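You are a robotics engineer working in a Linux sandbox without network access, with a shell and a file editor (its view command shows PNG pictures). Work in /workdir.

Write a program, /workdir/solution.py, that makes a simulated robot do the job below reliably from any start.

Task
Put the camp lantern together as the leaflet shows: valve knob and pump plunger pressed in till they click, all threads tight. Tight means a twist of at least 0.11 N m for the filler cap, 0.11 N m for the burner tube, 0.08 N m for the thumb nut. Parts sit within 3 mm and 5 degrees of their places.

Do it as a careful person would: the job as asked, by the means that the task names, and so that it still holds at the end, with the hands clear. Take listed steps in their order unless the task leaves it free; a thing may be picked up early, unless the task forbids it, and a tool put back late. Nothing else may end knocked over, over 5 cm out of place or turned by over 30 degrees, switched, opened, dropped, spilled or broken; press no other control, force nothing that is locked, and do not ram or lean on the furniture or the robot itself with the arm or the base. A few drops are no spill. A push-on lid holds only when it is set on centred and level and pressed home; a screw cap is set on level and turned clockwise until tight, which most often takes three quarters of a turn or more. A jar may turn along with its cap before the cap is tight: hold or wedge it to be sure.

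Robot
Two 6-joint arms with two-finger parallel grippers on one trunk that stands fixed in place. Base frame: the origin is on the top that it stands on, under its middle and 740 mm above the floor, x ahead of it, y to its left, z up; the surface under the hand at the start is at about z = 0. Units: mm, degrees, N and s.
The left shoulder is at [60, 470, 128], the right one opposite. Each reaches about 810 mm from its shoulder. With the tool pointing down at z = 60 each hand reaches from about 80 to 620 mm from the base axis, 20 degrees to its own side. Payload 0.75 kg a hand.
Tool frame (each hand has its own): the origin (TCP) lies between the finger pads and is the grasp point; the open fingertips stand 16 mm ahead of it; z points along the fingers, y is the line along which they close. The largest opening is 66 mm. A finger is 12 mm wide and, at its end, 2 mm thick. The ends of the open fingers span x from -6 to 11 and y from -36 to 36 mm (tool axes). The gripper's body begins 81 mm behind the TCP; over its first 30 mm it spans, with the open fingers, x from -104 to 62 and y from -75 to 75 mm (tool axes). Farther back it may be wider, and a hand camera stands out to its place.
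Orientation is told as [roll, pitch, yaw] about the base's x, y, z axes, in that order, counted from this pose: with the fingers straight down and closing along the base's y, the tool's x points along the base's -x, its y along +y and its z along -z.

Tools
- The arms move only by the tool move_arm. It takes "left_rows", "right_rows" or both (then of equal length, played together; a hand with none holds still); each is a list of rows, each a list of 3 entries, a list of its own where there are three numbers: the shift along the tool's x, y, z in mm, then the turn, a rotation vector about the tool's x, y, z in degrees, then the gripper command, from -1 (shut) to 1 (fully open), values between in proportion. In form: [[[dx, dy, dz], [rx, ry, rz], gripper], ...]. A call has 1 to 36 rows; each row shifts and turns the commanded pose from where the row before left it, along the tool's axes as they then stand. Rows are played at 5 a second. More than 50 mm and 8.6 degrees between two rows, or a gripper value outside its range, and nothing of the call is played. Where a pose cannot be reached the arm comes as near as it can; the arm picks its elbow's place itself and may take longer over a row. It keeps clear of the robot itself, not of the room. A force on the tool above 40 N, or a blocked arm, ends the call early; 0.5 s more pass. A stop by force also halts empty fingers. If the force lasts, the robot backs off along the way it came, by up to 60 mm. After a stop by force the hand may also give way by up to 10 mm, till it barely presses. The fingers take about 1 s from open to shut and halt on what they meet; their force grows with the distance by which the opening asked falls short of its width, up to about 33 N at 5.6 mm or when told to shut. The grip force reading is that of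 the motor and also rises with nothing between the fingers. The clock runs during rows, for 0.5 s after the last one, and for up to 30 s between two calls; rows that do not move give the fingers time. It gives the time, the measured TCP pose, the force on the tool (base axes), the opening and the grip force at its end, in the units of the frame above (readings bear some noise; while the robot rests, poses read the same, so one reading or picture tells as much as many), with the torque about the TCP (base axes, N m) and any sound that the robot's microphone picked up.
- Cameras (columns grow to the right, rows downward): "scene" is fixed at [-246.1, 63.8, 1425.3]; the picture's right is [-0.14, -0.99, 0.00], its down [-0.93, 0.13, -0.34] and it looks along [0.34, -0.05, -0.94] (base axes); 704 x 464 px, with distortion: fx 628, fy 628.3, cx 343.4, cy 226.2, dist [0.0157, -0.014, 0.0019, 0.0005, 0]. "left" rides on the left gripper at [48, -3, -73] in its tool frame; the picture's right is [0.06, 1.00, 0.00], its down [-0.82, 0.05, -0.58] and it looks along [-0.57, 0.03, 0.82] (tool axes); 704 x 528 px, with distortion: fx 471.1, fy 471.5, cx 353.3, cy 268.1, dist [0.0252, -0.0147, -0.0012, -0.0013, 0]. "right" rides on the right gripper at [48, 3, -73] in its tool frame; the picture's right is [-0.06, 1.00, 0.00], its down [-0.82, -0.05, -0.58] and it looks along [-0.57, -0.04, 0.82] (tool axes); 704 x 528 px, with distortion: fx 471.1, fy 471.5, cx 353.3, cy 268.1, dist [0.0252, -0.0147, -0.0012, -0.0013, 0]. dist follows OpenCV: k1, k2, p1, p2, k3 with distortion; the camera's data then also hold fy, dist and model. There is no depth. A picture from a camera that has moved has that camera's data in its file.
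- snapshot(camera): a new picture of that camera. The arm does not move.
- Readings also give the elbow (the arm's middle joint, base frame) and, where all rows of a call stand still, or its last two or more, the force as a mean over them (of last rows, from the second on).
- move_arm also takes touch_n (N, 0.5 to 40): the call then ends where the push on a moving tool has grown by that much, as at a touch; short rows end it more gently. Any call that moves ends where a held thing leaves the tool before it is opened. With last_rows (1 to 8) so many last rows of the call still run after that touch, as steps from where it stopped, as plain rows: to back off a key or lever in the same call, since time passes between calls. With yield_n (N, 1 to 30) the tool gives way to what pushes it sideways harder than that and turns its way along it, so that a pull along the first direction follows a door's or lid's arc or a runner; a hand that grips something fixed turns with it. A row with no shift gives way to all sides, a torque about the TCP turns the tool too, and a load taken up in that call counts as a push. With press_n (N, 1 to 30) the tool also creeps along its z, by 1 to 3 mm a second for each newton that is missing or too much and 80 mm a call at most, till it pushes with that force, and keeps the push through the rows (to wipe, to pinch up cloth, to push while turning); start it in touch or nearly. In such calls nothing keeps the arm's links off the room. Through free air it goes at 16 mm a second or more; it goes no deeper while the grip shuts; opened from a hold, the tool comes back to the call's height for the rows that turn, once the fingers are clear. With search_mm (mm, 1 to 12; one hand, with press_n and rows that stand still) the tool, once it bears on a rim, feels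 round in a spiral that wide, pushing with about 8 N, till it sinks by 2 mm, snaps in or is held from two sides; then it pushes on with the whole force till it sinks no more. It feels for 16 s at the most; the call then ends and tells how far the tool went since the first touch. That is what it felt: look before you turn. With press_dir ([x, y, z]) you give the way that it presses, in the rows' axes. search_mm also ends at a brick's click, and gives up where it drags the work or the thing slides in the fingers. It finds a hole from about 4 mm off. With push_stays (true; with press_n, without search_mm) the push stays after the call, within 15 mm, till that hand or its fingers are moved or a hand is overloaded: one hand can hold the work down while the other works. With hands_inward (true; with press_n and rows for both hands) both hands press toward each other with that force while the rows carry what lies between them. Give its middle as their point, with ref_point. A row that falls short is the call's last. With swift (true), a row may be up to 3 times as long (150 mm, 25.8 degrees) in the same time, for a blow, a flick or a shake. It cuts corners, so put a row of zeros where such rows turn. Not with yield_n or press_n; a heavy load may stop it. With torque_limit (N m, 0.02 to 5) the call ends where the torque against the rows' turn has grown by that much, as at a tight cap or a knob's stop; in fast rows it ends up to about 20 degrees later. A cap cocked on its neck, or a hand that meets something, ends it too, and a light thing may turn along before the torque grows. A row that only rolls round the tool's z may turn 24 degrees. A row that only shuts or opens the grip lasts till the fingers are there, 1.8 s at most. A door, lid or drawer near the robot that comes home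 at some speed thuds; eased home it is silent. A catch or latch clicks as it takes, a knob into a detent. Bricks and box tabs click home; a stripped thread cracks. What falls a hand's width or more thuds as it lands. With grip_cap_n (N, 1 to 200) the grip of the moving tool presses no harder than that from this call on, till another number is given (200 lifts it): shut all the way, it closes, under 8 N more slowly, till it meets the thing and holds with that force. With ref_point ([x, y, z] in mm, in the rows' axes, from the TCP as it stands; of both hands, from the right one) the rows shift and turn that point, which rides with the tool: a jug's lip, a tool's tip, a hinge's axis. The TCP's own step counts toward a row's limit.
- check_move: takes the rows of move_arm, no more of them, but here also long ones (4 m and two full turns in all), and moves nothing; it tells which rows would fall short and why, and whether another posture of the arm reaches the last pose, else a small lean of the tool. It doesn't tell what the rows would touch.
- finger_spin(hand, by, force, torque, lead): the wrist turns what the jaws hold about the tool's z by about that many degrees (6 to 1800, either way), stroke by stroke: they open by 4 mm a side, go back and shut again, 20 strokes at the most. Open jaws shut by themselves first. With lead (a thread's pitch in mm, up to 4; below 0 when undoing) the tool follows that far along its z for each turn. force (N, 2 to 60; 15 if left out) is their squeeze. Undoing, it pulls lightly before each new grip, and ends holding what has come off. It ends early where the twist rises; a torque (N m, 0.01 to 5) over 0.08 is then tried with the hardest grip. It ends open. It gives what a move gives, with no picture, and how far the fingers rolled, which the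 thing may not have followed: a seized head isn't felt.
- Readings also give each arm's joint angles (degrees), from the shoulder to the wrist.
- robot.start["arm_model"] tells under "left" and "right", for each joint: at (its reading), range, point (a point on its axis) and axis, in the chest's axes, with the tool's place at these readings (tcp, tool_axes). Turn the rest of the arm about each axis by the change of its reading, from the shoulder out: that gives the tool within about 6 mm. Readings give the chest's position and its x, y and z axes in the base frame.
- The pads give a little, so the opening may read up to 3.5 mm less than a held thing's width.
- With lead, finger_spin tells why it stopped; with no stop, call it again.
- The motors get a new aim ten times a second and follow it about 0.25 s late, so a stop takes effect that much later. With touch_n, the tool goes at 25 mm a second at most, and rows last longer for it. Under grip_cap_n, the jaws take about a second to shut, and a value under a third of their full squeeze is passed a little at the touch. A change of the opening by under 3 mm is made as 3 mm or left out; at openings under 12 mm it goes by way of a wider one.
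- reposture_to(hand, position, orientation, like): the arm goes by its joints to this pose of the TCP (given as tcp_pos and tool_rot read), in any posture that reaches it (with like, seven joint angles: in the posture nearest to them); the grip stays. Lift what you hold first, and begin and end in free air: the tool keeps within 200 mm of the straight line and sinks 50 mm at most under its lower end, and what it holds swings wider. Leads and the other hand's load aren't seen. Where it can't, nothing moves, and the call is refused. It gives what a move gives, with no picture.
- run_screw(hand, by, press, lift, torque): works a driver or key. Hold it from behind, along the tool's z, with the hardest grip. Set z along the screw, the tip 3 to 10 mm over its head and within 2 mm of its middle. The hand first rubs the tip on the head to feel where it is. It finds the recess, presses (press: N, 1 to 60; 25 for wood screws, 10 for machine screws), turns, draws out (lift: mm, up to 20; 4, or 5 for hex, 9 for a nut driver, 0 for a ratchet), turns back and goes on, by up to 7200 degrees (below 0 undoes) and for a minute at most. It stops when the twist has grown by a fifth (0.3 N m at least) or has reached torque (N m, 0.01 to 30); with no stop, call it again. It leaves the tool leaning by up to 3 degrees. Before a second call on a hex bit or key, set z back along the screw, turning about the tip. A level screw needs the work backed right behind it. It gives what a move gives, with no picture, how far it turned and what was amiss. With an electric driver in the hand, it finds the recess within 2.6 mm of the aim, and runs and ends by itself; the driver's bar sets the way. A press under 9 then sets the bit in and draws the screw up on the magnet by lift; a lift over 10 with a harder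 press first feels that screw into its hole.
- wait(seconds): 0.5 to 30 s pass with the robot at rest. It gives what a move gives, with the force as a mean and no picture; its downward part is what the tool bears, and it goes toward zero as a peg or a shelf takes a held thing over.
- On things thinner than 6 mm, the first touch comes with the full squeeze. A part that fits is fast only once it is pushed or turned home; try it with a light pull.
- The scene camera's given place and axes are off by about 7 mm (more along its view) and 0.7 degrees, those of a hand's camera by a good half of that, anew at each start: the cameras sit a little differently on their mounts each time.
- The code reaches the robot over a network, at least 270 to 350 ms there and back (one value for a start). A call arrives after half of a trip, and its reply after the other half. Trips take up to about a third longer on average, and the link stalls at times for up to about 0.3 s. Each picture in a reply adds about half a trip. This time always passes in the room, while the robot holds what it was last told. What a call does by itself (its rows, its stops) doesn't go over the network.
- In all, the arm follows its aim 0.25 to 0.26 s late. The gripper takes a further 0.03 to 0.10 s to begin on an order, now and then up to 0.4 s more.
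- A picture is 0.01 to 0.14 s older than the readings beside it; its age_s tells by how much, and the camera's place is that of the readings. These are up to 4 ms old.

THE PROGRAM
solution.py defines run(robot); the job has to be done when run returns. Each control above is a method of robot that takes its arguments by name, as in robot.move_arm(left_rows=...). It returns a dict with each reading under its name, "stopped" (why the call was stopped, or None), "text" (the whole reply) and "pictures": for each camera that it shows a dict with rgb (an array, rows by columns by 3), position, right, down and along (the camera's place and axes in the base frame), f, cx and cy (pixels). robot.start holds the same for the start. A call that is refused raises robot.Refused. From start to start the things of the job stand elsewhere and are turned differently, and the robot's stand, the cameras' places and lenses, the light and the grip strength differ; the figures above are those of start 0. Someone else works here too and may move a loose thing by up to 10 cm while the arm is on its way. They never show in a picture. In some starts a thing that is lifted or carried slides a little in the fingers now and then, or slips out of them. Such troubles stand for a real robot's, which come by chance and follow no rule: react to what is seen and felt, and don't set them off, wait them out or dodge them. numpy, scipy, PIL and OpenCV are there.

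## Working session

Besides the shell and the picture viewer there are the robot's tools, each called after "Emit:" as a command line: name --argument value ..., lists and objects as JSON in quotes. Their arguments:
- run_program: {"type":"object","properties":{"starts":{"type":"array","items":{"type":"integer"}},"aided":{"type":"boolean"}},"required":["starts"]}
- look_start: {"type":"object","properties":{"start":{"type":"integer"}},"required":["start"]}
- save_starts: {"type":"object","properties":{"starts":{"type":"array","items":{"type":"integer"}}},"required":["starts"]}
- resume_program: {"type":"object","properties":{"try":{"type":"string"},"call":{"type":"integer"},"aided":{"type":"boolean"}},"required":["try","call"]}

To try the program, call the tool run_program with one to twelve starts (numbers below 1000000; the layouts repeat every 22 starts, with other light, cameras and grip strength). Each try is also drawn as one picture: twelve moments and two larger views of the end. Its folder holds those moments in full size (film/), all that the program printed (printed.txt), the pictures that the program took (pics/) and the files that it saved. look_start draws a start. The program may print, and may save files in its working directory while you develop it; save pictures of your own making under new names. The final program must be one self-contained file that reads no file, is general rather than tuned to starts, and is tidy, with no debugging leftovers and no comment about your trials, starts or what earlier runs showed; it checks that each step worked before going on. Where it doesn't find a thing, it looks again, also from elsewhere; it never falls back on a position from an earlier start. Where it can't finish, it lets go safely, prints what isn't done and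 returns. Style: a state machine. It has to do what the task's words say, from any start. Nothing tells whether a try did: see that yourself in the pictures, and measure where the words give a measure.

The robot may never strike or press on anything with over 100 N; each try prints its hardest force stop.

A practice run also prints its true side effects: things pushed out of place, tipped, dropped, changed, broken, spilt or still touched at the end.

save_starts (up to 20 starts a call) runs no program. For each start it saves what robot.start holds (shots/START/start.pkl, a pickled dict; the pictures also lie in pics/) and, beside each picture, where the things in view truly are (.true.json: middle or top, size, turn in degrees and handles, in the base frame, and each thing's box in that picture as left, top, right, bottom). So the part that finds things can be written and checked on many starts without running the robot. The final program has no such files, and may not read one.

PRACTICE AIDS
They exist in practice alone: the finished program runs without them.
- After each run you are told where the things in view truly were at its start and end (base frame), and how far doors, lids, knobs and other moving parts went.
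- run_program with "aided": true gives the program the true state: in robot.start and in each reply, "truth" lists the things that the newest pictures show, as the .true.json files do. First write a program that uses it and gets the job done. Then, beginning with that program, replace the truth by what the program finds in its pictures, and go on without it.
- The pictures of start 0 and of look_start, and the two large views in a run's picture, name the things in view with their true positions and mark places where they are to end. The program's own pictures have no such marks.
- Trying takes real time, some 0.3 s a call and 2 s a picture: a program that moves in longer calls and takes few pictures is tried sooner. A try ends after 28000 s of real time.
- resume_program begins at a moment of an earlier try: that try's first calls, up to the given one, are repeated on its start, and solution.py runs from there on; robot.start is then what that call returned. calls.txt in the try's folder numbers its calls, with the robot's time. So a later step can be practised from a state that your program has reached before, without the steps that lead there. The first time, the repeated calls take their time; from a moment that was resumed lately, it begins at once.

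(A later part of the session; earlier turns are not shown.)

```bash
cd /workdir; cat src/60_room.py src/70_arm.py src/85_eyes.py
```

```text
# -------------------------------------------------------------------- free space

# The hand behind its fingers, as boxes (low corner, high corner) in the tool's frame.
HAND_BOXES = np.array([[(-30, -76, -112), (30, 76, -77)],        # rail
                       [(-42, -42, -235), (42, 42, -100)],       # motor and wrist
                       [(-120, -38, -160), (-30, 38, -102)],     # large camera
                       [(30, -16, -106), (62, 16, -72)]])        # small camera
HAND_CORNERS = np.array([corner for box in HAND_BOXES for corner in itertools.product(*box.T)], float)


def hand_distance(points, opening):
    """A lower bound on the distance from the hand, for points told in the tool's frame."""
    x, y, z = np.ascontiguousarray(points.T)
    outward, behind = abs(y) - opening / 2, 16 - z
    gaps = np.maximum.reduce([-outward, -behind, behind - 100, outward - np.minimum(3 + 0.32 * behind, 21),
                              abs(x - 1) - np.minimum(7 + 0.27 * behind, 27)])
    for middle, half in zip(HAND_BOXES.mean(1), np.ptp(HAND_BOXES, axis=1) / 2):
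        gaps = np.minimum(gaps, np.maximum.reduce([abs(at - m) - h for at, m, h in zip((x, y, z), middle, half)]))
    return gaps


def hand_corners(opening):
    fingers = [(x, sign * (opening / 2 + y), z) for sign in (-1, 1)
               for x, y, z in ((-6, 1, 16), (9, 1, 16), (-26, 21, -50), (26, 21, -50))]
    return np.vstack([fingers, HAND_CORNERS])


def hand_skin(opening):
    """Points spread over the hand, in the tool's frame."""
    fingers = [(1 + x * min(7 + 0.27 * back, 27), sign * (opening / 2 + y * min(3 + 0.32 * back, 21)), 16 - back)
               for back in range(0, 95, 5) for x in (-1, 0, 1) for y in (0, 1) for sign in (-1, 1)]
    boxes = [list(itertools.product(*(np.linspace(a, b, 2 + int((b - a) / 25)) for a, b in box.T)))
             for box in HAND_BOXES]
    return np.vstack([fingers, *boxes])


class Room:
    """What a hand has to keep clear of, as the world model has it now."""

    AMPLE = 25.0

    def __init__(self, world, close_to=(), without=(), extra=np.zeros((0, 3))):
        standing = [body for body in world.known() if not body.held and body not in without]
        clouds = [np.c_[carry(world.where(body), body.shape.hull),
                        np.full(len(body.shape.hull), 0 if body in close_to else 3)]
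                  for body in standing if not body.shape.flat]
        cloud = np.vstack([np.c_[extra, np.full(len(extra), 2)], *clouds])
        cloud = cloud[np.argsort(cloud[:, 2])]
        self.cloud, self.margins = cloud[:, :3].copy(), cloud[:, 3]
        self.boards = [(inverse(world.where(body)), body.shape) for body in standing if body.shape.flat]
        self.posts = np.array([(0, 0)] + [chain.shoulder[:2] for chain in world.slots])
        # The leaflet leans back from behind the green board and the parts that lie round it.
        behind = [world.middle(body)[0] + (170 if body.shape.flat else 18)
                  for body in world.known() if not body.held and world.middle(body)[1] > -60]
        self.leaflet_foot = max(behind + [420])

    def floor(self, spot):
        """The height of what a thing would stand on at a spot."""
        return max([0] + [shape.height for back, shape in self.boards
                          if shape.rim_distance(carry(back, [[*spot[:2], 0]]))[0] < 0])

    def furniture_distance(self, points):
        x, y, z = points.T
        leaflet = np.max([(self.leaflet_foot - x) * 0.94 + z * 0.34, -130 - y, z - 290], axis=0)
        posts = norm(points[:, None, :2] - self.posts, axis=2) - 75
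        boards = [shape.distance(carry(back, points)).min() for back, shape in self.boards
                  if z.min() < shape.height + self.AMPLE]
        return min(z.min(), leaflet.min(), posts.min(), y.min() + 610, self.AMPLE, *boards)

    def clearance(self, tool, opening, held=None):
        """How far the hand at a pose, and what it holds, is from touching anything."""
        corners = hand_corners(opening)
        if held is not None:
            corners = np.vstack([corners, carry(held.local, thinned(held.shape.hull, 80))])
        corners = carry(tool, corners)
        low, high = corners.min(0) - self.AMPLE, corners.max(0) + self.AMPLE
        first = np.searchsorted(self.cloud[:, 2], low[2])
        x, y, _ = self.cloud[first:].T
        near = first + np.flatnonzero((x > low[0]) & (x < high[0]) & (y > low[1]) & (y < high[1]))
        gap = self.furniture_distance(corners)
        if len(near):
            points = carry(inverse(tool), self.cloud[near])
            gap = min(gap, (hand_distance(points, opening) - self.margins[near]).min())
            if held is not None:
                gap = min(gap, held.shape.outer_distance(carry(inverse(held.local), points)).min())
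        return gap


# -------------------------------------------------------------------------- arms

class Trouble(Exception):
    """Something did not go as planned; the job lets go safely, looks again and retries."""


class Arm:
    """Moves one arm to true poses and takes its pictures."""

    OPEN = 66.0
    # How far a joint's command has to lead its reading before friction lets it move down or up.
    SLACK = np.array([[-0.25, -2.1, -0.8, -0.25, -0.25, -0.3], [0.25, -0.25, 0.1, 0.25, 0.35, 0.3]])

    def __init__(self, robot, world, chain):
        self.robot, self.world, self.chain, self.side = robot, world, chain, chain.side
        self.world.joints[chain] = chain.solve(read_pose(robot.start, self.side))
        self.lead = self.SLACK.mean(0)
        self.asked = self.opening = self.OPEN
        self.squeeze, self.other = 200, None
        own = np.sign(chain.shoulder[1])
        self.park = chain.solve(hand_pose([250, own * 370, 290], yaw=-own * 30, pitch=-15))

    @property
    def joints(self):
        return self.world.joints[self.chain]

    @property
    def tool(self):
        return self.world.where(self.chain)

    @property
    def held(self):
        return next((body for body in self.world.known() if body.parent is self.chain), None)

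    def order(self, control, **arguments):
        """Call one of the robot's controls and take in its readings."""
        try:
            reply = getattr(self.robot, control)(**arguments)
        except self.robot.Refused as refusal:
            raise Trouble(f"the robot refused a call: {refusal}") from refusal
        self.world.joints = {chain: chain.solve(read_pose(reply, chain.side), stretch=True)
                             for chain in self.world.slots}
        self.opening = reply[self.side + "_gripper_width"]
        return reply

    def play(self, steps, **options):
        """Play rows that are given as steps along the tool's axes, with the present grip."""
        grip = float(np.clip(self.asked / 33 - 1, -1, 1))
        rows = [[step[:3].tolist(), step[3:].tolist(), grip] for step in steps]
        return self.order("move_arm", **{self.side + "_rows": rows}, grip_cap_n=self.squeeze, **options)

    def rest(self, rows, **options):
        return self.play([np.zeros(6)] * rows, **options)

    def command(self, aims, rest=0):
        """Take the motors' command through some joint angles."""
        for first in range(0, len(aims), 32):
            before, some = self.joints, aims[first:first + 32]
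            poses = [self.chain.links(aim)[0] for aim in [before + self.lead, *some]]
            steps = [step_of(inverse(a) @ b) for a, b in zip(poses, poses[1:])]
            reply = self.play(steps + [np.zeros(6)] * rest * (first + 32 >= len(aims)))
            self.lead = np.clip(some[-1] - self.joints, *self.SLACK)
            last = some[-1] - (some[-3] if len(some) > 2 else before + self.lead)
            moved = self.joints - before
            sliding = (abs(moved) > 0.15) & (moved * last > 0) & ((len(some) < 3) | (abs(last) > 0.1))
            self.lead = np.where(sliding, np.where(moved > 0, self.SLACK[1], self.SLACK[0]), self.lead)
            if reply["stopped"] or abs(some[-1] - self.joints).max() > 6:
                self.lead = self.SLACK.mean(0)
                raise Trouble(f"the {self.side} arm fell short: {reply['stopped'] or 'out of reach'}")

    def follow(self, waypoints, speed=1.0, rest=0):
        """Go through joint waypoints, easing in and out, and ahead of friction."""
        corners = np.array([self.joints, *waypoints])
        marks = np.linspace(0, len(waypoints), 8 * len(waypoints) + 1)
        fine = along(np.arange(len(corners)), corners, marks)
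        poses = [self.chain.links(joints)[0] for joints in fine]
        steps = np.array([step_of(inverse(a) @ b) for a, b in zip(poses, poses[1:])])
        effort = np.r_[0, np.cumsum(np.maximum(norm(steps[:, :3], axis=1) / 36,
                                               norm(steps[:, 3:], axis=1) / 7) + 1e-6)] / speed
        pace = [min(1, 0.35 * k, 0.35 * (count + 1 - k))
                for count in [int(np.ceil(effort[-1])) + 2] for k in range(1, count + 1)]
        path = along(effort, fine, np.cumsum(pace) / sum(pace) * effort[-1])
        aims, lead = [], self.lead
        for change, joints in zip(np.diff([self.joints, *path], axis=0), path):
            lead = np.clip(lead + np.clip(8 * change, -0.8, 0.8), *self.SLACK)
            aims.append(joints + lead)
        self.command(aims, rest)
        self.world.drift(self.chain)

    def joints_for(self, tool):
        joints = self.chain.joints_for(tool, margin=1.5)
        if joints is None:
            raise Trouble(f"the {self.side} arm cannot reach a pose")
        return joints

    def slide(self, tool, speed=0.5, rest=1):
        """Move the tool along a straight line."""
        start = self.tool
        step = step_of(inverse(start) @ tool)
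        count = 1 + int(norm(step[:3]) / 15)
        self.follow([self.joints_for(start @ motion(step * k / count)) for k in range(1, count + 1)],
                    speed, rest)

    def settle(self, tool, point=(0, 0, 0), within=0.5):
        """Nudge the joints through their slack till a point of the tool is in place."""
        wanted = self.joints_for(tool)
        for _ in range(7):
            miss = carry(tool, point) - carry(self.tool, point)
            lean = norm(step_of(inverse(self.tool) @ tool)[3:])
            if norm(miss[:2]) < within and abs(miss[2]) < 4 * within and lean < 1.5 * within:
                return
            short = wanted - self.joints
            edge = np.where(short > 0, self.SLACK[1], self.SLACK[0])
            lead = np.where(abs(short) > [0.03, 0.08, 0.06, 0.08, 0.08, 0.4],
                            self.lead + 0.85 * (edge - self.lead), self.lead)
            self.command([(self.joints + self.lead + wanted + lead) / 2, wanted + lead], rest=1)

    def route(self, goal, room):
        """Joint waypoints to a goal, raised at the shoulder as far as needed to stay clear."""
        @functools.cache
        def stretch(a, b):
            count = 2 + int(abs(np.subtract(b, a) * [1, 1, 1, 0.5, 0.5, 0.3]).max() / 2)
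            return min(room.clearance(self.chain.tool(joints), self.opening, self.held)
                       for joints in np.linspace(a, b, count))

        def clearance(*corners):
            return min(stretch(tuple(a), tuple(b)) for a, b in zip(corners, corners[1:]))

        def raised(joints, by):
            return np.maximum(joints - [0, by, 0, 0, 0, 0], self.chain.low + 6)

        enough = min(22, 0.8 * clearance(self.joints, self.joints), 0.8 * clearance(goal, goal))
        tried = []
        for up, down in sorted(itertools.product((0, 5, 11, 19, 30), repeat=2), key=sum):
            waypoints = [raised(self.joints, up), raised(goal, down), goal]
            tried.append((clearance(self.joints, *waypoints), len(tried), waypoints))
            if tried[-1][0] >= min(enough, enough / 0.8 - 1):
                return waypoints
        best, _, waypoints = max(tried)
        if best < min(3, 2 * enough):
            raise Trouble(f"no clear way for the {self.side} arm")
        return waypoints

    def skin(self):
        return carry(self.tool, hand_skin(self.opening))

    def travel(self, goal, rest=1):
        if abs(goal - self.joints).max() > 2.5:
            room = Room(self.world, extra=self.other.skin())
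            self.follow(self.route(goal, room), 0.7 if self.held else 1.0, rest)

    def set_fingers(self, opening, squeeze=200):
        self.asked, self.squeeze = opening, squeeze
        self.rest(3)

    def press(self, force, depth=0.0, **options):
        """Creep straight down, by about depth or till the push has grown to force."""
        down = (self.tool[:3, :3].T @ -Z).tolist()
        reply = self.rest(int(np.clip(6 + depth / 2.5, 6, 36)), press_n=force, press_dir=down, **options)
        self.lead = self.SLACK.mean(0)
        return reply

    def look(self):
        picture = self.robot.snapshot(camera=self.side)["pictures"][self.side]
        return View(picture, self.chain, self.opening, self.world.joints)


def along(marks, rows, wanted):
    """Rows interpolated at other marks."""
    return np.array([np.interp(wanted, marks, column) for column in rows.T]).T


# ----------------------------------------------------------------------- looking

class Eyes:
    """Keeps the world model true to the pictures."""

    def __init__(self, world, arms):
        self.world, self.arms = world, arms

    def viewpoint(self, arm, target, distance, heading, slant):
        """Joint angles at which the camera looks at a target, slanting toward a heading."""
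        camera = arm.chain.given_mount
        tool = hand_pose((0, 0, 0), heading, 35 - slant)
        eye = carry(tool, camera[:3, 3])
        sight = tool[:3, :3] @ camera[:3, :3] @ unit(np.array([0, -0.15, 1]))
        return arm.chain.joints_for(pose(target - distance * sight - eye) @ tool)

    def refit(self, arm, body, doubt):
        view = arm.look()
        self.world.loosen(body, doubt)
        self.world.fit([view], [body] + self.landmarks(view, body))
        score = self.world.score([view], body)
        log("refit", body.name, score)
        keep(self.world, view)
        return score

    def landmarks(self, view, but):
        return [body for body in self.world.known() if body is not but and not body.held
                and self.world.score([view], body)[0] > 0.3]

    def confirm(self, arm, body):
        self.refit(arm, body, (1.5, 1.5, 0.3, 1, 1, 1))

    def check_held(self, arm, others=(), slid=1.0):
        view, body = arm.look(), arm.held
        self.world.loosen(body, slid * np.array((1.5, 1.5, 1.5, 3, 3, 3)))
        for other in others[:1]:
            self.world.loosen(other, (0.5, 0.5, 0, 0, 0, 0.5))
        self.world.fit([view], [body] + list(others))
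        log("held", step_of(inverse(body.local)), [self.world.score([view], each) for each in [body, *others[:1]]])
        keep(self.world, view)
```

```bash
cd /workdir; cat src/80_plan.py
```

```text
# ---------------------------------------------------------------------- planning

@dataclass
class Part:
    """How a part is handled. Places are told in the tank's frame."""
    name: str
    seat: tuple             # where its origin ends up
    gate: float             # the height of its origin where it starts to be a close fit
    grips: tuple            # (height, width, distance from the axis) of each place to hold it
    side_grips: tuple = ()  # the same for taking it up when it lies
    squeeze: float = 200
    clicks: bool = False
    twist: float = 0.0      # N m to which its thread is tightened


TANK = Part("tank", (0, 0, 0), 0, ((94, 18, 0),))
LEAFLET = [
    Part("pump plunger", (*PUMP_HOLE, 13), 70, ((69, 22, 0),), ((32, 6, 0), (65, 22, 0)), clicks=True),
    Part("valve knob", (*VALVE_STEM, 71), 84, ((13, 26, 0),), ((9, 26, 0),), clicks=True),
    Part("filler cap", (*FILLER_NECK, 70), 83, ((13, 30, 0),), ((8, 30, 0),), twist=0.15),
    Part("steel collar", (0, 0, 70), 77, ((34, 56, 0),), ((18, 56, 0),), squeeze=15),
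    Part("burner pan", (0, 0, 112), 140, ((13.5, 28, 0),)),
    Part("burner tube", (0, 0, 126), 140, ((72, 14, 0),), ((10, 24, 0), (38, 14, 0)), twist=0.15),
    Part("mesh mantle", (0, 0, 146), 212, ((34, 34, 0),), ((15, 34, 0), (22, 34, 0)), squeeze=6),
    Part("lantern globe", (0, 0, 114.5), 126, ((93, 3, 42.5), (93, 3, -42.5))),
    Part("globe guard", (0, 0, 114.5), 130, ((92, 3.3, 49.3), (92, 3.3, -49.3))),
    Part("lantern hood", (0, 0, 212), 256, ((22, 52, 0),)),
    Part("thumb nut", (0, 0, 237), 256, ((12, 24, 0),), ((8, 24, 0),), twist=0.12),
]
SPINS = np.array([turn(Z * spin) for spin in range(0, 360, 15)])


@dataclass
class Hold:
    """A way to hold a part: the tool's pose in the part's frame."""
    frame: np.ndarray
    width: float
    cost: float = 0.0

    @property
    def opening(self):
        return min(max(self.width + 12, 20), Arm.OPEN)


@dataclass
class Stance:
    """A tool pose at which a part is taken or left, with the ways in and out of it."""
    tool: np.ndarray
    raised: np.ndarray
    backed: np.ndarray
    cost: float


@dataclass
class Leg:
    """One carry: to the part's seat, to a rest, or to the other hand."""
    arm: Arm
    hold: Hold
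    cost: float
    rest: np.ndarray = None
    onward: "Leg" = None


def tilt_of(frame):
    return angle_between(frame[:3, 2], Z)


def levelled(frame):
    """The same pose of a round part, spun about its axis till its y is level."""
    return frame @ turn(Z * np.arctan2(frame[2, 1], frame[2, 0]) / RAD)


def lying_pose(shape, spot, heading):
    """A shape on its side, tipped so that it rests on both of its ends."""
    def lifted(tilt):
        frame = turn(Z * heading) @ turn(Y * tilt) @ pose(-shape.middle)
        return pose(spot - Z * carry(frame, shape.hull)[:, 2].min()) @ frame
    return min(map(lifted, range(80, 101)), key=lambda frame: carry(frame, shape.middle)[2])


def strain(joints):
    """How awkward a posture is."""
    return (max(0, 55 - joints[2]) / 12 + max(0, joints[4] - 108) / 8 + max(0, 40 - joints[4]) / 8
            + abs(joints[3]) / 60 + (joints[5] / 110) ** 2 + max(0, abs(joints[5]) - 140) / 8)


def holds(grips, leans, upright=0):
    """Holds at some grips with the tool leaning from the part's axis, the best first."""
    found = [Hold(pose((0, offset, height)) @ turn(Y * (180 + lean)) @ pose(-Z * ahead), width,
                  abs(abs(lean) - upright) / 8 + (ahead - 7) / 3 + rank / 2)
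             for rank, (height, width, offset) in enumerate(grips) for lean in leans for ahead in (7, 11)
             if not offset or (abs(lean) <= 30 and ahead == 7)]
    return sorted(found, key=lambda hold: hold.cost)


def cheapest(options):
    return min(filter(None, options), key=lambda option: option.cost, default=None)


class Planner:
    """Chooses arms, holds and resting places by reach and free space.

    With spare = 1 it leaves room for what will turn out differently; with 0 it takes what works.
    """

    LEANS = (0, -15, 15, -30, 30, -45, 45)
    SIDE_LEANS = [sign * lean for lean in (90, 105, 75, 120, 60, 135, 180) for sign in (-1, 1)]

    def __init__(self, world, arms, spare):
        self.world, self.arms, self.spare = world, arms, spare
        self.tank = world["tank"]

    def lantern(self):
        return [self.tank] + [body for body in self.world.known() if body.parent is self.tank]

    def stack_top(self):
        return max(self.world.middle(body)[2] + body.shape.height / 2 for body in self.lantern())

    def seat(self, part, height=None):
        x, y, z = part.seat
        return self.world.where(self.tank) @ pose((x, y, z if height is None else height))

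    def stance(self, arm, body, frame, hold, room, rise=30, back=55, near=None):
        """The best spin of a hold about a part's axis, or None where none is in reach and clear."""
        own = carry(inverse(hold.frame), body.shape.hull)
        if hand_distance(own, hold.opening).min() < self.spare - 0.5:
            return None
        back = max(back, 24 - own[:, 2].min())
        tools, reachable = levelled(frame) @ SPINS @ hold.frame, []
        for tool in tools[(tools[:, 2, 2] < 0.2) & (abs(tools[:, 2, 1]) < 0.9)]:
            stance = Stance(tool, pose(Z * rise) @ tool, tool @ pose(-Z * back), 0)
            postures = list(itertools.takewhile(lambda joints: joints is not None, (
                arm.chain.joints_for(each, 2 + 2 * self.spare) for each in (stance.raised, stance.backed, tool))))
            if len(postures) == 3 and np.ptp(postures, axis=0).max() < 60:
                stance.cost = max(map(strain, postures)) + 4 * abs(tool[2, 1]) + 2 * (1 + tool[2, 2])
                stance.cost += 0 if near is None else angle_between(tool[:3, 1], near[:3, 1]) / 10
                reachable.append(stance)
        best = None
        for stance in sorted(reachable, key=lambda each: each.cost):
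            if best and stance.cost > best.cost:
                break
            gaps = list(itertools.takewhile(lambda gap: gap > 2 * self.spare - 1.5, (
                room.clearance(tool, hold.opening) for tool in (
                    stance.tool, stance.tool @ pose(-Z * 12), stance.tool @ pose(-Z * 30), stance.backed,
                    pose(Z * rise / 2) @ stance.tool, stance.raised))))
            if len(gaps) == 6:
                stance.cost += (8 - min(gaps[0], 8)) / 6 + (14 - min(gaps[1:] + [14])) / 4
                best = cheapest([best, stance])
        return best

    def release_height(self, part, hold):
        """Parts are held down to their seat, but no finger fits between guard and globe."""
        if part.name != "globe guard":
            return part.seat[2]
        fingertips = carry(hold.frame, hand_corners(hold.opening)[:8])[:, 2].min()
        return self.world.middle(self.world["lantern globe"])[2] + 53 - fingertips

    def seating(self, arm, part, hold, room=None):
        body, seat = self.world[part.name], self.seat(part, self.release_height(part, hold))
        top = part.gate if any(part.seat[:2]) else self.stack_top()
        tool = seat @ hold.frame
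        room = room or Room(self.world, close_to=self.lantern(), without=[body])
        return self.stance(arm, body, seat, hold, room, top + 7 - seat[2, 3],
                           max(26, (top + 22 - tool[2, 3]) * min(1, 1 + 4 * (-tool[2, 2] - 1))))

    def seatings(self, part):
        """The legs that would seat a part if it could be taken that way, the best first."""
        room = Room(self.world, close_to=self.lantern(), without=[self.world[part.name]])
        return sorted((Leg(arm, hold, 1.5 * hold.cost + stance.cost)
                       for hold in holds(part.grips, (0,) if part.twist or part.clicks else self.LEANS)
                       for arm in self.arms for stance in [self.seating(arm, part, hold, room)] if stance),
                      key=lambda leg: leg.cost)

    def direct(self, body, frame, seatings, room):
        """The best leg that takes a part from a pose to its seat, or None."""
        best = None
        for leg in seatings:
            if best is None or leg.cost < best.cost:
                taking = self.stance(leg.arm, body, frame, leg.hold, room)
                best = cheapest([best, taking and Leg(leg.arm, leg.hold, leg.cost + taking.cost)])
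        return best

    def takings(self, body, some_holds, room):
        """The ways to take a part from where it is, the best first."""
        frame = self.world.where(body)
        return sorted((Leg(arm, hold, hold.cost + stance.cost) for hold in some_holds for arm in self.arms
                       for stance in [self.stance(arm, body, frame, hold, room)] if stance),
                      key=lambda leg: leg.cost)

    def shifting(self, body, takings, rest, room):
        """The best of some takings that can also leave the part at a rest, or None."""
        best = None
        for leg in takings:
            if best is None or leg.cost < best.cost:
                leaving = self.stance(leg.arm, body, rest, leg.hold, room)
                best = cheapest([best, leaving and Leg(leg.arm, leg.hold, leg.cost + leaving.cost, rest)])
        return best

    def rests(self, body, size, cost_of, count, room):
        """Free, flat spots for something of a size, the cheapest by cost_of(spots, free) first."""
        spots = grid(230, 5) + (290, 20)
        free = cKDTree(room.cloud[:, :2]).query(spots)[0] - size
        level = np.min([abs(shape.rim_distance(carry(back, np.c_[spots, 0 * free])))
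                        for back, shape in room.boards], axis=0)
        usable = (free > 10) & (level > size + 4) & (norm(spots, axis=1) > 190 + size / 3)
        spots, found = spots[usable][np.argsort(cost_of(spots, free)[usable])], []
        while len(spots) and len(found) < count:
            found.append(np.r_[spots[0], room.floor(spots[0])])
            spots = spots[norm(spots - spots[0], axis=1) > 35]
        return found

    def for_both(self, spots, free):
        right, left = (norm(spots - arm.chain.shoulder[:2], axis=1) for arm in self.arms)
        return np.maximum(right, 490) + np.maximum(left, 520) - np.minimum(free, 60)

    def meeting(self, body, giving, taking):
        """The giver's and the taker's stances for a hand-over in the air, or None."""
        room, best = Room(self.world, without=[body]), None
        side = np.sign(taking.arm.chain.shoulder[1])
        for spot, tilt, heading in itertools.product(((300, 0, 250), (280, -side * 50, 280), (270, side * 40, 290)),
                                                     (40, 20, 60, 80), (115, 90, 140)):
            frame = pose(spot) @ turn(Z * side * heading) @ turn(Y * tilt) @ pose(-body.shape.middle)
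            giver = self.stance(giving.arm, body, frame, giving.hold, room, 0)
            if giver and (best is None or giver.cost < best.cost):
                hand = carry(giver.tool, hand_skin(giving.hold.width))
                taker = self.stance(taking.arm, body, frame, taking.hold,
                                    Room(self.world, without=[body], extra=hand), 0)
                if taker and (best is None or giver.cost + taker.cost < best.cost):
                    best = Stance(giver.tool, None, giver.backed, giver.cost + taker.cost)
            if best and best.cost < 9:
                break
        return best

    def next_leg(self, part):
        """The first leg of the easiest way to get a part to its seat."""
        body, seatings = self.world[part.name], self.seatings(part)
        room = Room(self.world, without=[body])
        best = (self.from_lying if tilt_of(self.world.where(body)) > 50 else self.from_standing)(
            part, body, seatings, room)
        if best is None:
            raise Trouble("found no way to bring it to its place")
        return best

    def from_standing(self, part, body, seatings, room):
        best, takings = self.direct(body, self.world.where(body), seatings, room), None
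        for count, spot in enumerate(self.rests(body, body.shape.radius, self.for_both, 12, room)):
            if best and best.cost < 10 + count:
                break
            takings = takings or self.takings(body, holds(part.grips, self.LEANS), room)
            second = self.direct(body, pose(spot), seatings, room)
            first = second and self.shifting(body, takings, pose(spot), room)
            if first:
                first.cost += 5 + second.cost
                best = cheapest([best, first])
        return best

    def from_lying(self, part, body, seatings, room):
        takings = self.takings(body, holds(part.side_grips, self.SIDE_LEANS, 90), room)
        best = None
        for leg in takings[:6]:
            onward = cheapest(other for other in seatings if other.arm is not leg.arm)
            if onward and (best is None or leg.cost + onward.cost + 6 < best.cost):
                meeting = self.meeting(body, leg, onward)
                best = cheapest([best, meeting and Leg(leg.arm, leg.hold, leg.cost + onward.cost + meeting.cost,
                                                       onward=onward)])
        if best is None:
            rests = (lying_pose(body.shape, spot, heading) for heading in (90, 0, 180, 270)
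                     for spot in self.rests(body, body.shape.bound, self.for_both, 4, room))
            best = next(filter(None, (self.shifting(body, takings, rest, room) for rest in rests)), None)
        return best

    def station(self):
        """The leg that brings the tank within the right arm's reach, or None if it is there."""
        shoulder, frame = self.arms[0].chain.shoulder[:2], self.world.where(self.tank)
        reach = norm(frame[:2, 3] - shoulder)
        if reach < 468:
            return None
        room = Room(self.world, without=[self.tank])
        takings = self.takings(self.tank, holds(TANK.grips, self.LEANS), room)

        def cost_of(spots, free):
            return (2 * np.maximum(norm(spots - shoulder, axis=1), 440) - np.minimum(free, 40)
                    + 0.8 * norm(spots - frame[:2, 3], axis=1))

        for spot in self.rests(self.tank, self.tank.shape.radius, cost_of, 5, room):
            leg = self.shifting(self.tank, takings, pose(spot, frame[:3, :3]), room)
            if leg and norm(spot[:2] - shoulder) < reach - 10:
                return leg
        return None
```

```bash
cd /workdir; cat src/90_job.py dev/harness.py dev/cfg.py dev/build.sh dev/tools.py dev/t5.py dev/cl.py
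```

```text
# ----------------------------------------------------------------------- the job

class Job:
    """The state machine. Each state is a method that returns the next state."""

    def __init__(self, robot):
        chains = [Chain(robot.start, side) for side in ("right", "left")]
        self.world = World(chains)
        self.arms = right, left = [Arm(robot, self.world, chain) for chain in chains]
        right.other, left.other = left, right
        self.planner, self.fitter = (Planner(self.world, self.arms, spare) for spare in (1, 0))
        self.eyes = Eyes(self.world, self.arms)
        self.tank = self.world["tank"]
        self.todo = [TANK] + LEAFLET
        self.leg = self.stance = None
        self.troubles = 0

    @property
    def part(self):
        return self.todo[0]

    @property
    def body(self):
        return self.world[self.part.name]

    @property
    def arm(self):
        return self.leg.arm

    def run(self, state):
        while state:
            try:
                state = state()
            except Trouble as trouble:
                print(f"{self.part.name}: {trouble}")
                self.troubles += 1
                state = self.recover if self.troubles < 8 else self.give_up

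    # States.

    def survey(self):
        self.eyes.survey()
        return self.plan

    def plan(self):
        if not self.todo:
            return self.finish
        if not self.body.known:
            self.eyes.find(self.body)
        self.leg = self.planner.station() if self.part is TANK else self.planner.next_leg(self.part)
        if self.leg is None:
            return self.advance
        self.arm.other.travel(self.arm.other.park, rest=0)
        return self.approach

    def approach(self):
        """Hover over the part and make sure of where it is."""
        arm, body = self.arm, self.body
        before = self.world.where(body)
        arm.asked = arm.OPEN
        arm.travel(arm.joints_for(self.stance_at(before, self.leg.hold).backed))
        self.eyes.confirm(arm, body)
        return self.pick if norm(self.world.where(body)[:3, 3] - before[:3, 3]) < 12 else self.plan

    def pick(self):
        arm, body = self.arm, self.body
        self.grasp()
        arm.slide(pose(Z * (14 if body is self.tank else 30)) @ arm.tool, 0.4)
        self.eyes.check_held(arm)
        if self.leg.onward:
            return self.hand_over
        return self.insert if self.leg.rest is None else self.set_down

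    def hand_over(self):
        giver, body, first = self.arm, self.body, self.leg
        meeting = self.fitter.meeting(body, Leg(giver, self.present_hold(), 0), first.onward)
        if meeting is None:
            raise Trouble("it cannot be handed over as it is held")
        giver.travel(giver.joints_for(meeting.tool))
        self.eyes.check_held(giver)
        taker, self.leg = giver.other, first.onward
        taker.asked = taker.OPEN
        taker.travel(taker.joints_for(self.stance_at(self.world.where(body), self.leg.hold).backed))
        self.eyes.confirm(taker, body)
        self.grasp()
        giver.set_fingers(min(first.hold.opening + 8, giver.OPEN))
        giver.slide(giver.tool @ pose(-Z * 60))
        giver.travel(giver.park, rest=0)
        self.eyes.check_held(taker)
        return self.insert

    def set_down(self):
        arm, body = self.arm, self.body
        self.stance = self.stance_at(self.leg.rest, self.present_hold())
        arm.travel(arm.joints_for(self.stance.raised))
        frame = self.stance.tool @ body.local
        self.eyes.check_held(arm)
        tool = frame @ inverse(body.local)
        arm.slide(pose(Z * 7) @ tool)
        arm.settle(pose(Z * 5) @ tool, within=1.0)
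        arm.press(2, 5)
        log("set down", step_of(inverse(frame) @ self.world.where(body)))
        self.release(None)
        return self.advance if body is self.tank else self.plan

    def insert(self):
        arm, body, part = self.arm, self.body, self.part
        hold = self.present_hold()
        self.stance = self.fitter.seating(arm, part, hold)
        if self.stance is None:
            raise Trouble("it cannot be brought to its place as it is held")
        arm.travel(arm.joints_for(self.stance.raised))
        spin = (self.stance.tool @ body.local)[:3, :3]

        def aim(height):
            return pose(self.planner.seat(part, height)[:3, 3], spin) @ inverse(body.local)

        self.eyes.check_held(arm, self.planner.lantern())
        height = self.height()
        if height > part.gate + 14:
            arm.settle(aim(height), body.local[:3, 3], 1.2)
            arm.slide(aim(part.gate + 8))
        for _ in range(3):
            arm.settle(aim(part.gate + 4), body.local[:3, 3])
            self.eyes.check_held(arm, self.planner.lantern(), slid=0.2)
            log("aligned", self.offset())
            if norm(self.offset()[:2]) < 0.7:
                break
        end = self.planner.release_height(part, hold)
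        arm.slide(aim(max(part.gate - 4, end)), 0.1)
        log("entered", self.offset())
        if self.height() > part.gate - 1.5 and end < part.gate:
            arm.press(4, 3)
            log("pressed", self.offset())
        if self.height() > part.gate - 1.5 and end < part.gate:
            log(arm.press(8, 5, search_mm=4)["text"][:300])
            log("searched", self.offset())
        if end > part.seat[2]:
            arm.slide(aim(end), 0.15)
        else:
            if self.height() > end + 16:
                arm.slide(aim(end + 10), 0.2)
            arm.press(4, self.height() - end)
        log("inserted", self.offset())
        return self.push_home if part.clicks else self.tighten if part.twist else self.leave

    def push_home(self):
        for force in (10, 20, 30):
            reply = self.arm.press(force, 10)
            log(force, self.offset(), reply["text"][:200])
            if "click" in reply["text"]:
                break
        return self.leave

    def tighten(self):
        arm = self.arm
        reply = arm.order("finger_spin", hand=arm.side, by=1080, force=15, torque=self.part.twist, lead=2)
        log(reply["text"][:700], self.offset(), arm.opening)
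        arm.asked = arm.opening
        return self.leave

    def leave(self):
        self.release(self.tank)
        return self.check

    def check(self):
        arm, body = self.arm, self.body
        self.world.put(body, self.planner.seat(self.part), (1, 1, 3, 2, 2, 0), self.tank)
        self.eyes.refit(arm, body, (0, 0, 0, 0, 0, 0))
        log("checked", self.offset())
        return self.advance

    def advance(self):
        self.todo.pop(0)
        self.troubles = 0
        return self.plan

    def recover(self):
        return None

    def give_up(self):
        return None

    def finish(self):
        for arm in self.arms:
            arm.travel(arm.park)

    # Helpers.

    def stance_at(self, frame, hold, near=None):
        room = Room(self.world, without=[self.body], extra=self.arm.other.skin())
        rise = 0 if self.body.parent is self.arm.other.chain else 30
        for planner in (self.planner, self.fitter):
            stance = planner.stance(self.arm, self.body, frame, hold, room, rise, near=near)
            if stance:
                return stance
        raise Trouble("the hand has no room there")

    def grasp(self):
        arm, body, hold = self.arm, self.body, self.leg.hold
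        stance = self.stance_at(self.world.where(body), hold, near=arm.tool)
        arm.asked = hold.opening
        arm.slide(stance.tool @ pose(-Z * 24), 0.8)
        arm.settle(stance.tool @ pose(-Z * 22), within=1.2)
        arm.slide(stance.tool @ pose(-Z * 2), 0.3)
        arm.settle(stance.tool, within=0.8)
        arm.set_fingers(0, self.part.squeeze)
        log("gripped", arm.opening, step_of(inverse(stance.tool) @ arm.tool))
        if not hold.width - 4.5 < arm.opening < hold.width + 3:
            raise Trouble("the fingers did not close on it")
        self.world.put(body, self.world.where(body), (1, 1, 1, 2, 2, 2), arm.chain)

    def present_hold(self):
        return Hold(inverse(self.body.local), self.leg.hold.width)

    def offset(self):
        """The part's shift from its seat, and its tilt."""
        frame = self.world.where(self.body)
        return np.r_[frame[:3, 3] - self.planner.seat(self.part)[:3, 3], tilt_of(frame)]

    def height(self):
        return self.part.seat[2] + self.offset()[2]

    def release(self, parent):
        arm, body = self.arm, self.body
        self.world.put(body, self.world.where(body), (1.5, 1.5, 1.5, 2, 2, 2), parent)
        arm.set_fingers(self.leg.hold.opening)
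        back = norm(self.stance.backed[:3, 3] - self.stance.tool[:3, 3])
        arm.slide(arm.tool @ pose(-Z * back), 0.6)
        arm.set_fingers(arm.OPEN)


def run(robot):
    job = Job(robot)
    job.run(job.survey)
"""Development wrapper: logging, checkpoints, truth in place of the search."""
import sys,os,pickle,time,traceback,json; sys.path.insert(0,'/workdir/dev')
import numpy as np, cv2, sol, tools
from sol import *
CFG={}; exec(open('/workdir/dev/cfg.py').read(),CFG)
class Spy:
    def __init__(s,r): s.r=r; s.start=r.start; s.Refused=r.Refused; s.n=0; s.truth={}; s.clock=0; s.logf=open('calls.log','w'); s.take(r.start)
    def take(s,rep):
        for t in rep.get('truth') or []: s.truth[tools.TN.get(t['name'],t['name'])]=t
        s.clock=rep.get('clock',s.clock)
    def __getattr__(s,k):
        def f(**a):
            s.n+=1; rep=getattr(s.r,k)(**a); s.take(rep)
            s.logf.write('%d %s %s\n   %s\n'%(s.n,k,{x:(len(y) if 'rows' in x else y) for x,y in a.items()},rep.get('text','').replace('\n',' | ') if k!='snapshot' else '')); s.logf.flush()
            return rep
        return f
SPY=None; LOGF=None
def fmt(x):
    if isinstance(x,(float,np.floating)): return '%.2f'%x
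    if isinstance(x,np.ndarray): return '['+' '.join('%.1f'%v for v in x.ravel())+']'
    if isinstance(x,(list,tuple)): return '('+' '.join(map(fmt,x))+')'
    return str(x).replace('\n',' | ')
def log(*a):
    LOGF.write('%4d %5.0fs '%(SPY.n,SPY.clock)+' '.join(map(fmt,a))+'\n'); LOGF.flush()
def keep(w,v):
    if CFG.get('overlay',1): cv2.imwrite('o%04d.jpg'%SPY.n,tools.overlay(w,v),[1,85])
sol.log=log; sol.keep=keep
def survey_truth(self):
    w=self.world; V={a:[a.look()] for a in self.arms}
    for a in self.arms: w.find_fingers(V[a])
    T=tools.truth_of(CFG['layout']) if 'layout' in CFG else None
    for a,pts in ((self.arms[0],[(320,-90,30,20),(340,-330,0,10),(340,-360,60,30),(330,-60,80,40)]),(self.arms[1],[(320,170,-20,22),(330,150,-60,30),(330,-20,-70,40),(330,200,-20,35)])):
        for x,y,h,sl in pts:
            q=self.viewpoint(a,np.array([x,y,20.]),340,h,sl); a.follow([q],rest=2); V[a].append(a.look())
        a.follow([a.park])
    T=SPY.truth
    for n,t in T.items():
        if n in SHAPES and not t.get('tilt'): w.put(w[n],tools.tpose(n,t),[.5,.5,.05,.02,.02,.5])
    w.put(w['plunger stand'],w.where(w['green board'])@pose([65,0,6]),[1,1,.05,.02,.02,.5])
    for a in self.arms:
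        for v in V[a]: w.fit([v],w.known()); 
        log(a.side,a.chain.errors)
    VV=sum(V.values(),[])
    for n,t in T.items():
        if n in SHAPES and t.get('tilt'):
            b=w[n]; sc=[]
            for az in range(0,360,10): w.put(b,tools.tpose(n,t,az),[2,2,2,5,5,5]); sc.append(w.score(VV,b)[0])
            w.put(b,tools.tpose(n,t,10*np.argmax(sc)),[1,1,1,5,5,5]); w.fit(VV,[b])
    log({b.name[-6:]:fmt(w.score(VV,b)[0]) for b in w.known()})
def run(robot):
    global SPY,LOGF
    SPY=Spy(robot); LOGF=open('log.txt','w'); t0=time.time()
    if CFG.get('truth'): Eyes.survey=survey_truth
    if CFG.get('resume'):
        job,name,SPY.n=pickle.load(open('/workdir/runs/%s/ck%04d.pkl'%CFG['resume'],'rb'))
        for a in job.arms: a.robot=SPY
        job.todo=[{p.name:p for p in [TANK]+LEAFLET}[p.name] for p in job.todo]
        for b in job.world.bodies.values(): b.shape=SHAPES[b.name]
    else: job,name=Job(SPY),'survey'
    def wrap(n):
        f=getattr(Job,n)
        def g(self):
            for a in self.arms: a.robot=None
            if n in('plan','insert','push_home','tighten','recover','check','pick','set_down','hand_over'): pickle.dump((self,n,SPY.n),open('ck%04d.pkl'%SPY.n,'wb'))
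            for a in self.arms: a.robot=SPY
            if n in('plan',) and self.todo and self.part.name==CFG.get('stop'): return None
            if n in CFG.get('hook',{}): CFG['hook'][n](self,sol)
            log('==',n,self.todo[0].name if self.todo else '','%.0fs'%(time.time()-t0))
            try: return f(self)
            except Trouble as e: log('!! TROUBLE',e); raise
        setattr(Job,n,g)
    for n in 'survey plan approach pick hand_over set_down insert push_home tighten leave check recover give_up finish'.split():
        if hasattr(Job,n): wrap(n)
    try: job.run(getattr(job,name))
    except Exception: log(traceback.format_exc()); print(traceback.format_exc()[-600:])
    print('calls',SPY.n,'clock',SPY.clock,'real %.0f'%(time.time()-t0),'left',[p.name for p in job.todo][:1])
truth=1
#!/bin/bash
cd /workdir; cat src/*.py > dev/sol.py
import sys,json,glob,pickle,time; sys.path.insert(0,'/workdir/dev')
from sol import *
np.set_printoptions(precision=2,suppress=True,linewidth=200)
TN={'lantern tank':'tank','green parts board':'green board','blue parts board':'blue board'}
def truth_of(start):
    T={}
    for c in ['scene','left','right']:
        for t in json.load(open(f'/workdir/shots/{start%22}/pics/000_{c}.true.json'))['things']: T[TN.get(t['name'],t['name'])]=t
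    return T
def tpose(n,t,az=0):
    sh=SHAPES[n]; c=np.array(t['centre'],float); yaw=t['yaw']+(90 if 'board' in n else 0)
    if 'board' in n: return pose([c[0],c[1],0])@turn(Z*yaw)
    if not t.get('tilt'): return pose([c[0],c[1],t['foot_top_z'][0]])@turn(Z*yaw)
    return pose(c)@turn(Z*az)@turn(Y*t['tilt'])@pose(-sh.middle)
def loadpic(f):
    d=json.load(open(f[:-3]+'json')); d['rgb']=cv2.imread(f)[:,:,::-1].copy(); return d
def overlay(w,v,bodies=None,scale=1,rot=True):
    im=cv2.resize((255*(v.image.clip(0,255)/255)**.75).astype(np.uint8)[:,:,::-1],None,fx=scale,fy=scale,interpolation=cv2.INTER_CUBIC).copy()
    P=[v.project(carry(inverse(v.chain.mount),finger_edges(v.opening)[0]))]
    for b in bodies or w.known():
        s=w.sketch(v,b)
        if s: P.append(s.pixels[v.shows(s.pixels)])
    for x in np.vstack(P):
        x=(x+.5)*scale-.5
        if abs(x).max()<3000: cv2.circle(im,(int(x[0]*8+.5),int(x[1]*8+.5)),6,(255,0,255),-1,cv2.LINE_AA,3)
    return cv2.rotate(im,cv2.ROTATE_180) if rot else im
def sheet(ims,nc,f='/workdir/dev/a.png',sc=1):
    ims=[cv2.resize(i,None,fx=sc,fy=sc,interpolation=cv2.INTER_AREA) for i in ims]
    while len(ims)%nc: ims.append(ims[0]*0)
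    cv2.imwrite(f,np.vstack([np.hstack(ims[i:i+nc]) for i in range(0,len(ims),nc)]))
def loadset(st):
    S=pickle.load(open(f'/workdir/shots/{st}/start.pkl','rb'))
    ch={s:Chain(S,s) for s in('left','right')}; w=World(list(ch.values()))
    el,er,loc,sl=pickle.load(open(f'/workdir/dev/w{st}.pkl','rb')); ch['left'].errors=el; ch['right'].errors=er
    w.cov[:32,:32]=np.eye(32)*1e-6
    V={}
    for s,c in ch.items():
        V[s]=[View(loadpic(f),c,66.) for f in sorted(glob.glob(f'/workdir/runs/007_start{st}/pics/*_{s}.png'))[1:]]
        for v,x in zip(V[s],sl[s]): v.slip=x
    for n,l in loc.items(): w.put(w[n],l,[.1,.1,.05,.02,.02,.1])
    return w,ch,V
def crop(w,v,b,size=300,draw=True,pad=1.25):
    sa=w.seen_at(v,b); m=carry(sa,b.shape.middle); c=v.project(m); r=b.shape.bound*pad*v.focal[0]/m[2]
    k=size/(2*r); M=np.array([[k,0,size/2-k*c[0]],[0,k,size/2-k*c[1]]])
    im=cv2.warpAffine((255*(v.image.clip(0,255)/255)**.7).astype(np.uint8)[:,:,::-1].copy(),M,(size,size),flags=cv2.INTER_CUBIC)
    if draw:
        s=Sketch(v,b.shape,sa,w.screens(v,b.shape,sa,b),spacing=8/k)
        for x in s.pixels@M[:,:2].T+M[:,2]:
            if abs(x).max()<3000: cv2.circle(im,(int(x[0]*8+.5),int(x[1]*8+.5)),6,(255,0,255),-1,cv2.LINE_AA,3)
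    return cv2.rotate(im,cv2.ROTATE_180)
class FakeRobot:
    def __init__(s,st): s.start=pickle.load(open(f'/workdir/shots/{st}/start.pkl','rb'))
def board_floor(T,p):
    for n,h in(('green board',(110,110)),('blue board',(145,150))):
        if n in T and abs(p[0]-T[n]['centre'][0])<h[0] and abs(p[1]-T[n]['centre'][1])<h[1]: return 6
    return 0
def guess_pose(n,t,T):
    if n=='pump plunger': return tpose(n,t,t['yaw']+180)
    if t.get('tilt',0)>60: return tpose(n,dict(t,centre=[*t['centre'][:2],17]),(t['yaw']+180)%180-90)
    if t.get('tilt'):
        g=np.array(T['green board']['centre'][:2]); d=np.array(t['centre'][:2])-g; k=abs(d).argmax()
        return tpose(n,t,(0 if d[0]>0 else 180) if k==0 else (90 if d[1]>0 else -90))
    return tpose(n,t)
def true_world(st):
    r=FakeRobot(st); T=truth_of(st)
    ch=[Chain(r.start,s) for s in('right','left')]; w=World(ch); arms=[Arm(r,w,c) for c in ch]
    for n,t in T.items():
        if n in SHAPES: w.put(w[n],guess_pose(n,t,T),[1]*6)
    w.put(w['plunger stand'],w.where(w['green board'])@pose([65,0,6]),[1]*6)
    return w,arms,T
def ck(run,n):
    import sol
    sol.log=lambda *a:print(*a); sol.keep=lambda *a:None
    job,name,_=pickle.load(open(glob.glob('/workdir/runs/%s*/ck%04d.pkl'%(run,n))[0],'rb'))
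    job.todo=[{p.name:p for p in [TANK]+LEAFLET}[p.name] for p in job.todo]
    for b in job.world.bodies.values(): b.shape=SHAPES[b.name]
    return job
from tools import *
for st in map(int,sys.argv[1:]):
    w,arms,T=true_world(st); P=Planner(w,arms,1); t0=time.time(); out=[]
    tank=w['tank']; sh=arms[0].chain.shoulder[:2]; r=norm(w.middle(tank)[:2]-sh); leg=P.station()
    if leg: out.append('tank %d->%d %s %s'%(r,norm(leg.rest[:2,3]-sh),leg.rest[:2,3],leg.arm.side[0]+'%.0f'%leg.cost)); w.put(tank,leg.rest,[1]*6)
    for part in LEAFLET:
        b=w[part.name]; o=part.name.split()[1][:4]+':'
        if not b.known: out.append(o+'?'); continue
        for k in range(3):
            try: leg=P.next_leg(part)
            except Trouble as e: o+='FAIL'; break
            lean=round(np.arctan2(-leg.hold.frame[0,2],-leg.hold.frame[2,2])/RAD)
            o+='%s%+d(%.0f)'%(leg.arm.side[0],lean,leg.cost)
            if leg.onward: o+='=>'+leg.onward.arm.side[0]
            if leg.rest is None: break
            o+='>'; w.put(b,leg.rest,[1]*6)
        w.put(b,P.seat(part),[1]*6,tank); out.append(o)
    print(st,'%.0fs'%(time.time()-t0),' '.join(out),flush=True)
import sys,re,glob
f=glob.glob('/workdir/runs/%s*/calls.log'%sys.argv[1])[0]; L=open(f).read().split('\n')
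a,b=(int(sys.argv[2]),int(sys.argv[3])) if len(sys.argv)>2 else (0,1e9)
for h,t in zip(L[::2],L[1::2]):
    n=int(h.split()[0]); F=[x.strip() for x in t.split(' | ')]
    ex=[x for x in F if x and not re.match(r'clock|left_|right_|chest|(left|right) joints allow',x)]
    if not a<=n<=b or (len(sys.argv)<3 and not ex): continue
    side='left' if 'left' in h else 'right'; g=lambda k:next((x.split(': ')[1].replace(', ',' ') for x in F if x.startswith(side+k)),'')
    h=re.sub(r"'press_dir': \[.*?\]|'grip_cap_n': 200|move_arm|['{},]",'',h)
    print(h,g('_tcp_pos'),g('_joint'),g('_mean') or g('_contact'),g('_ft'),g('_gripper_w'),ex or '')
```

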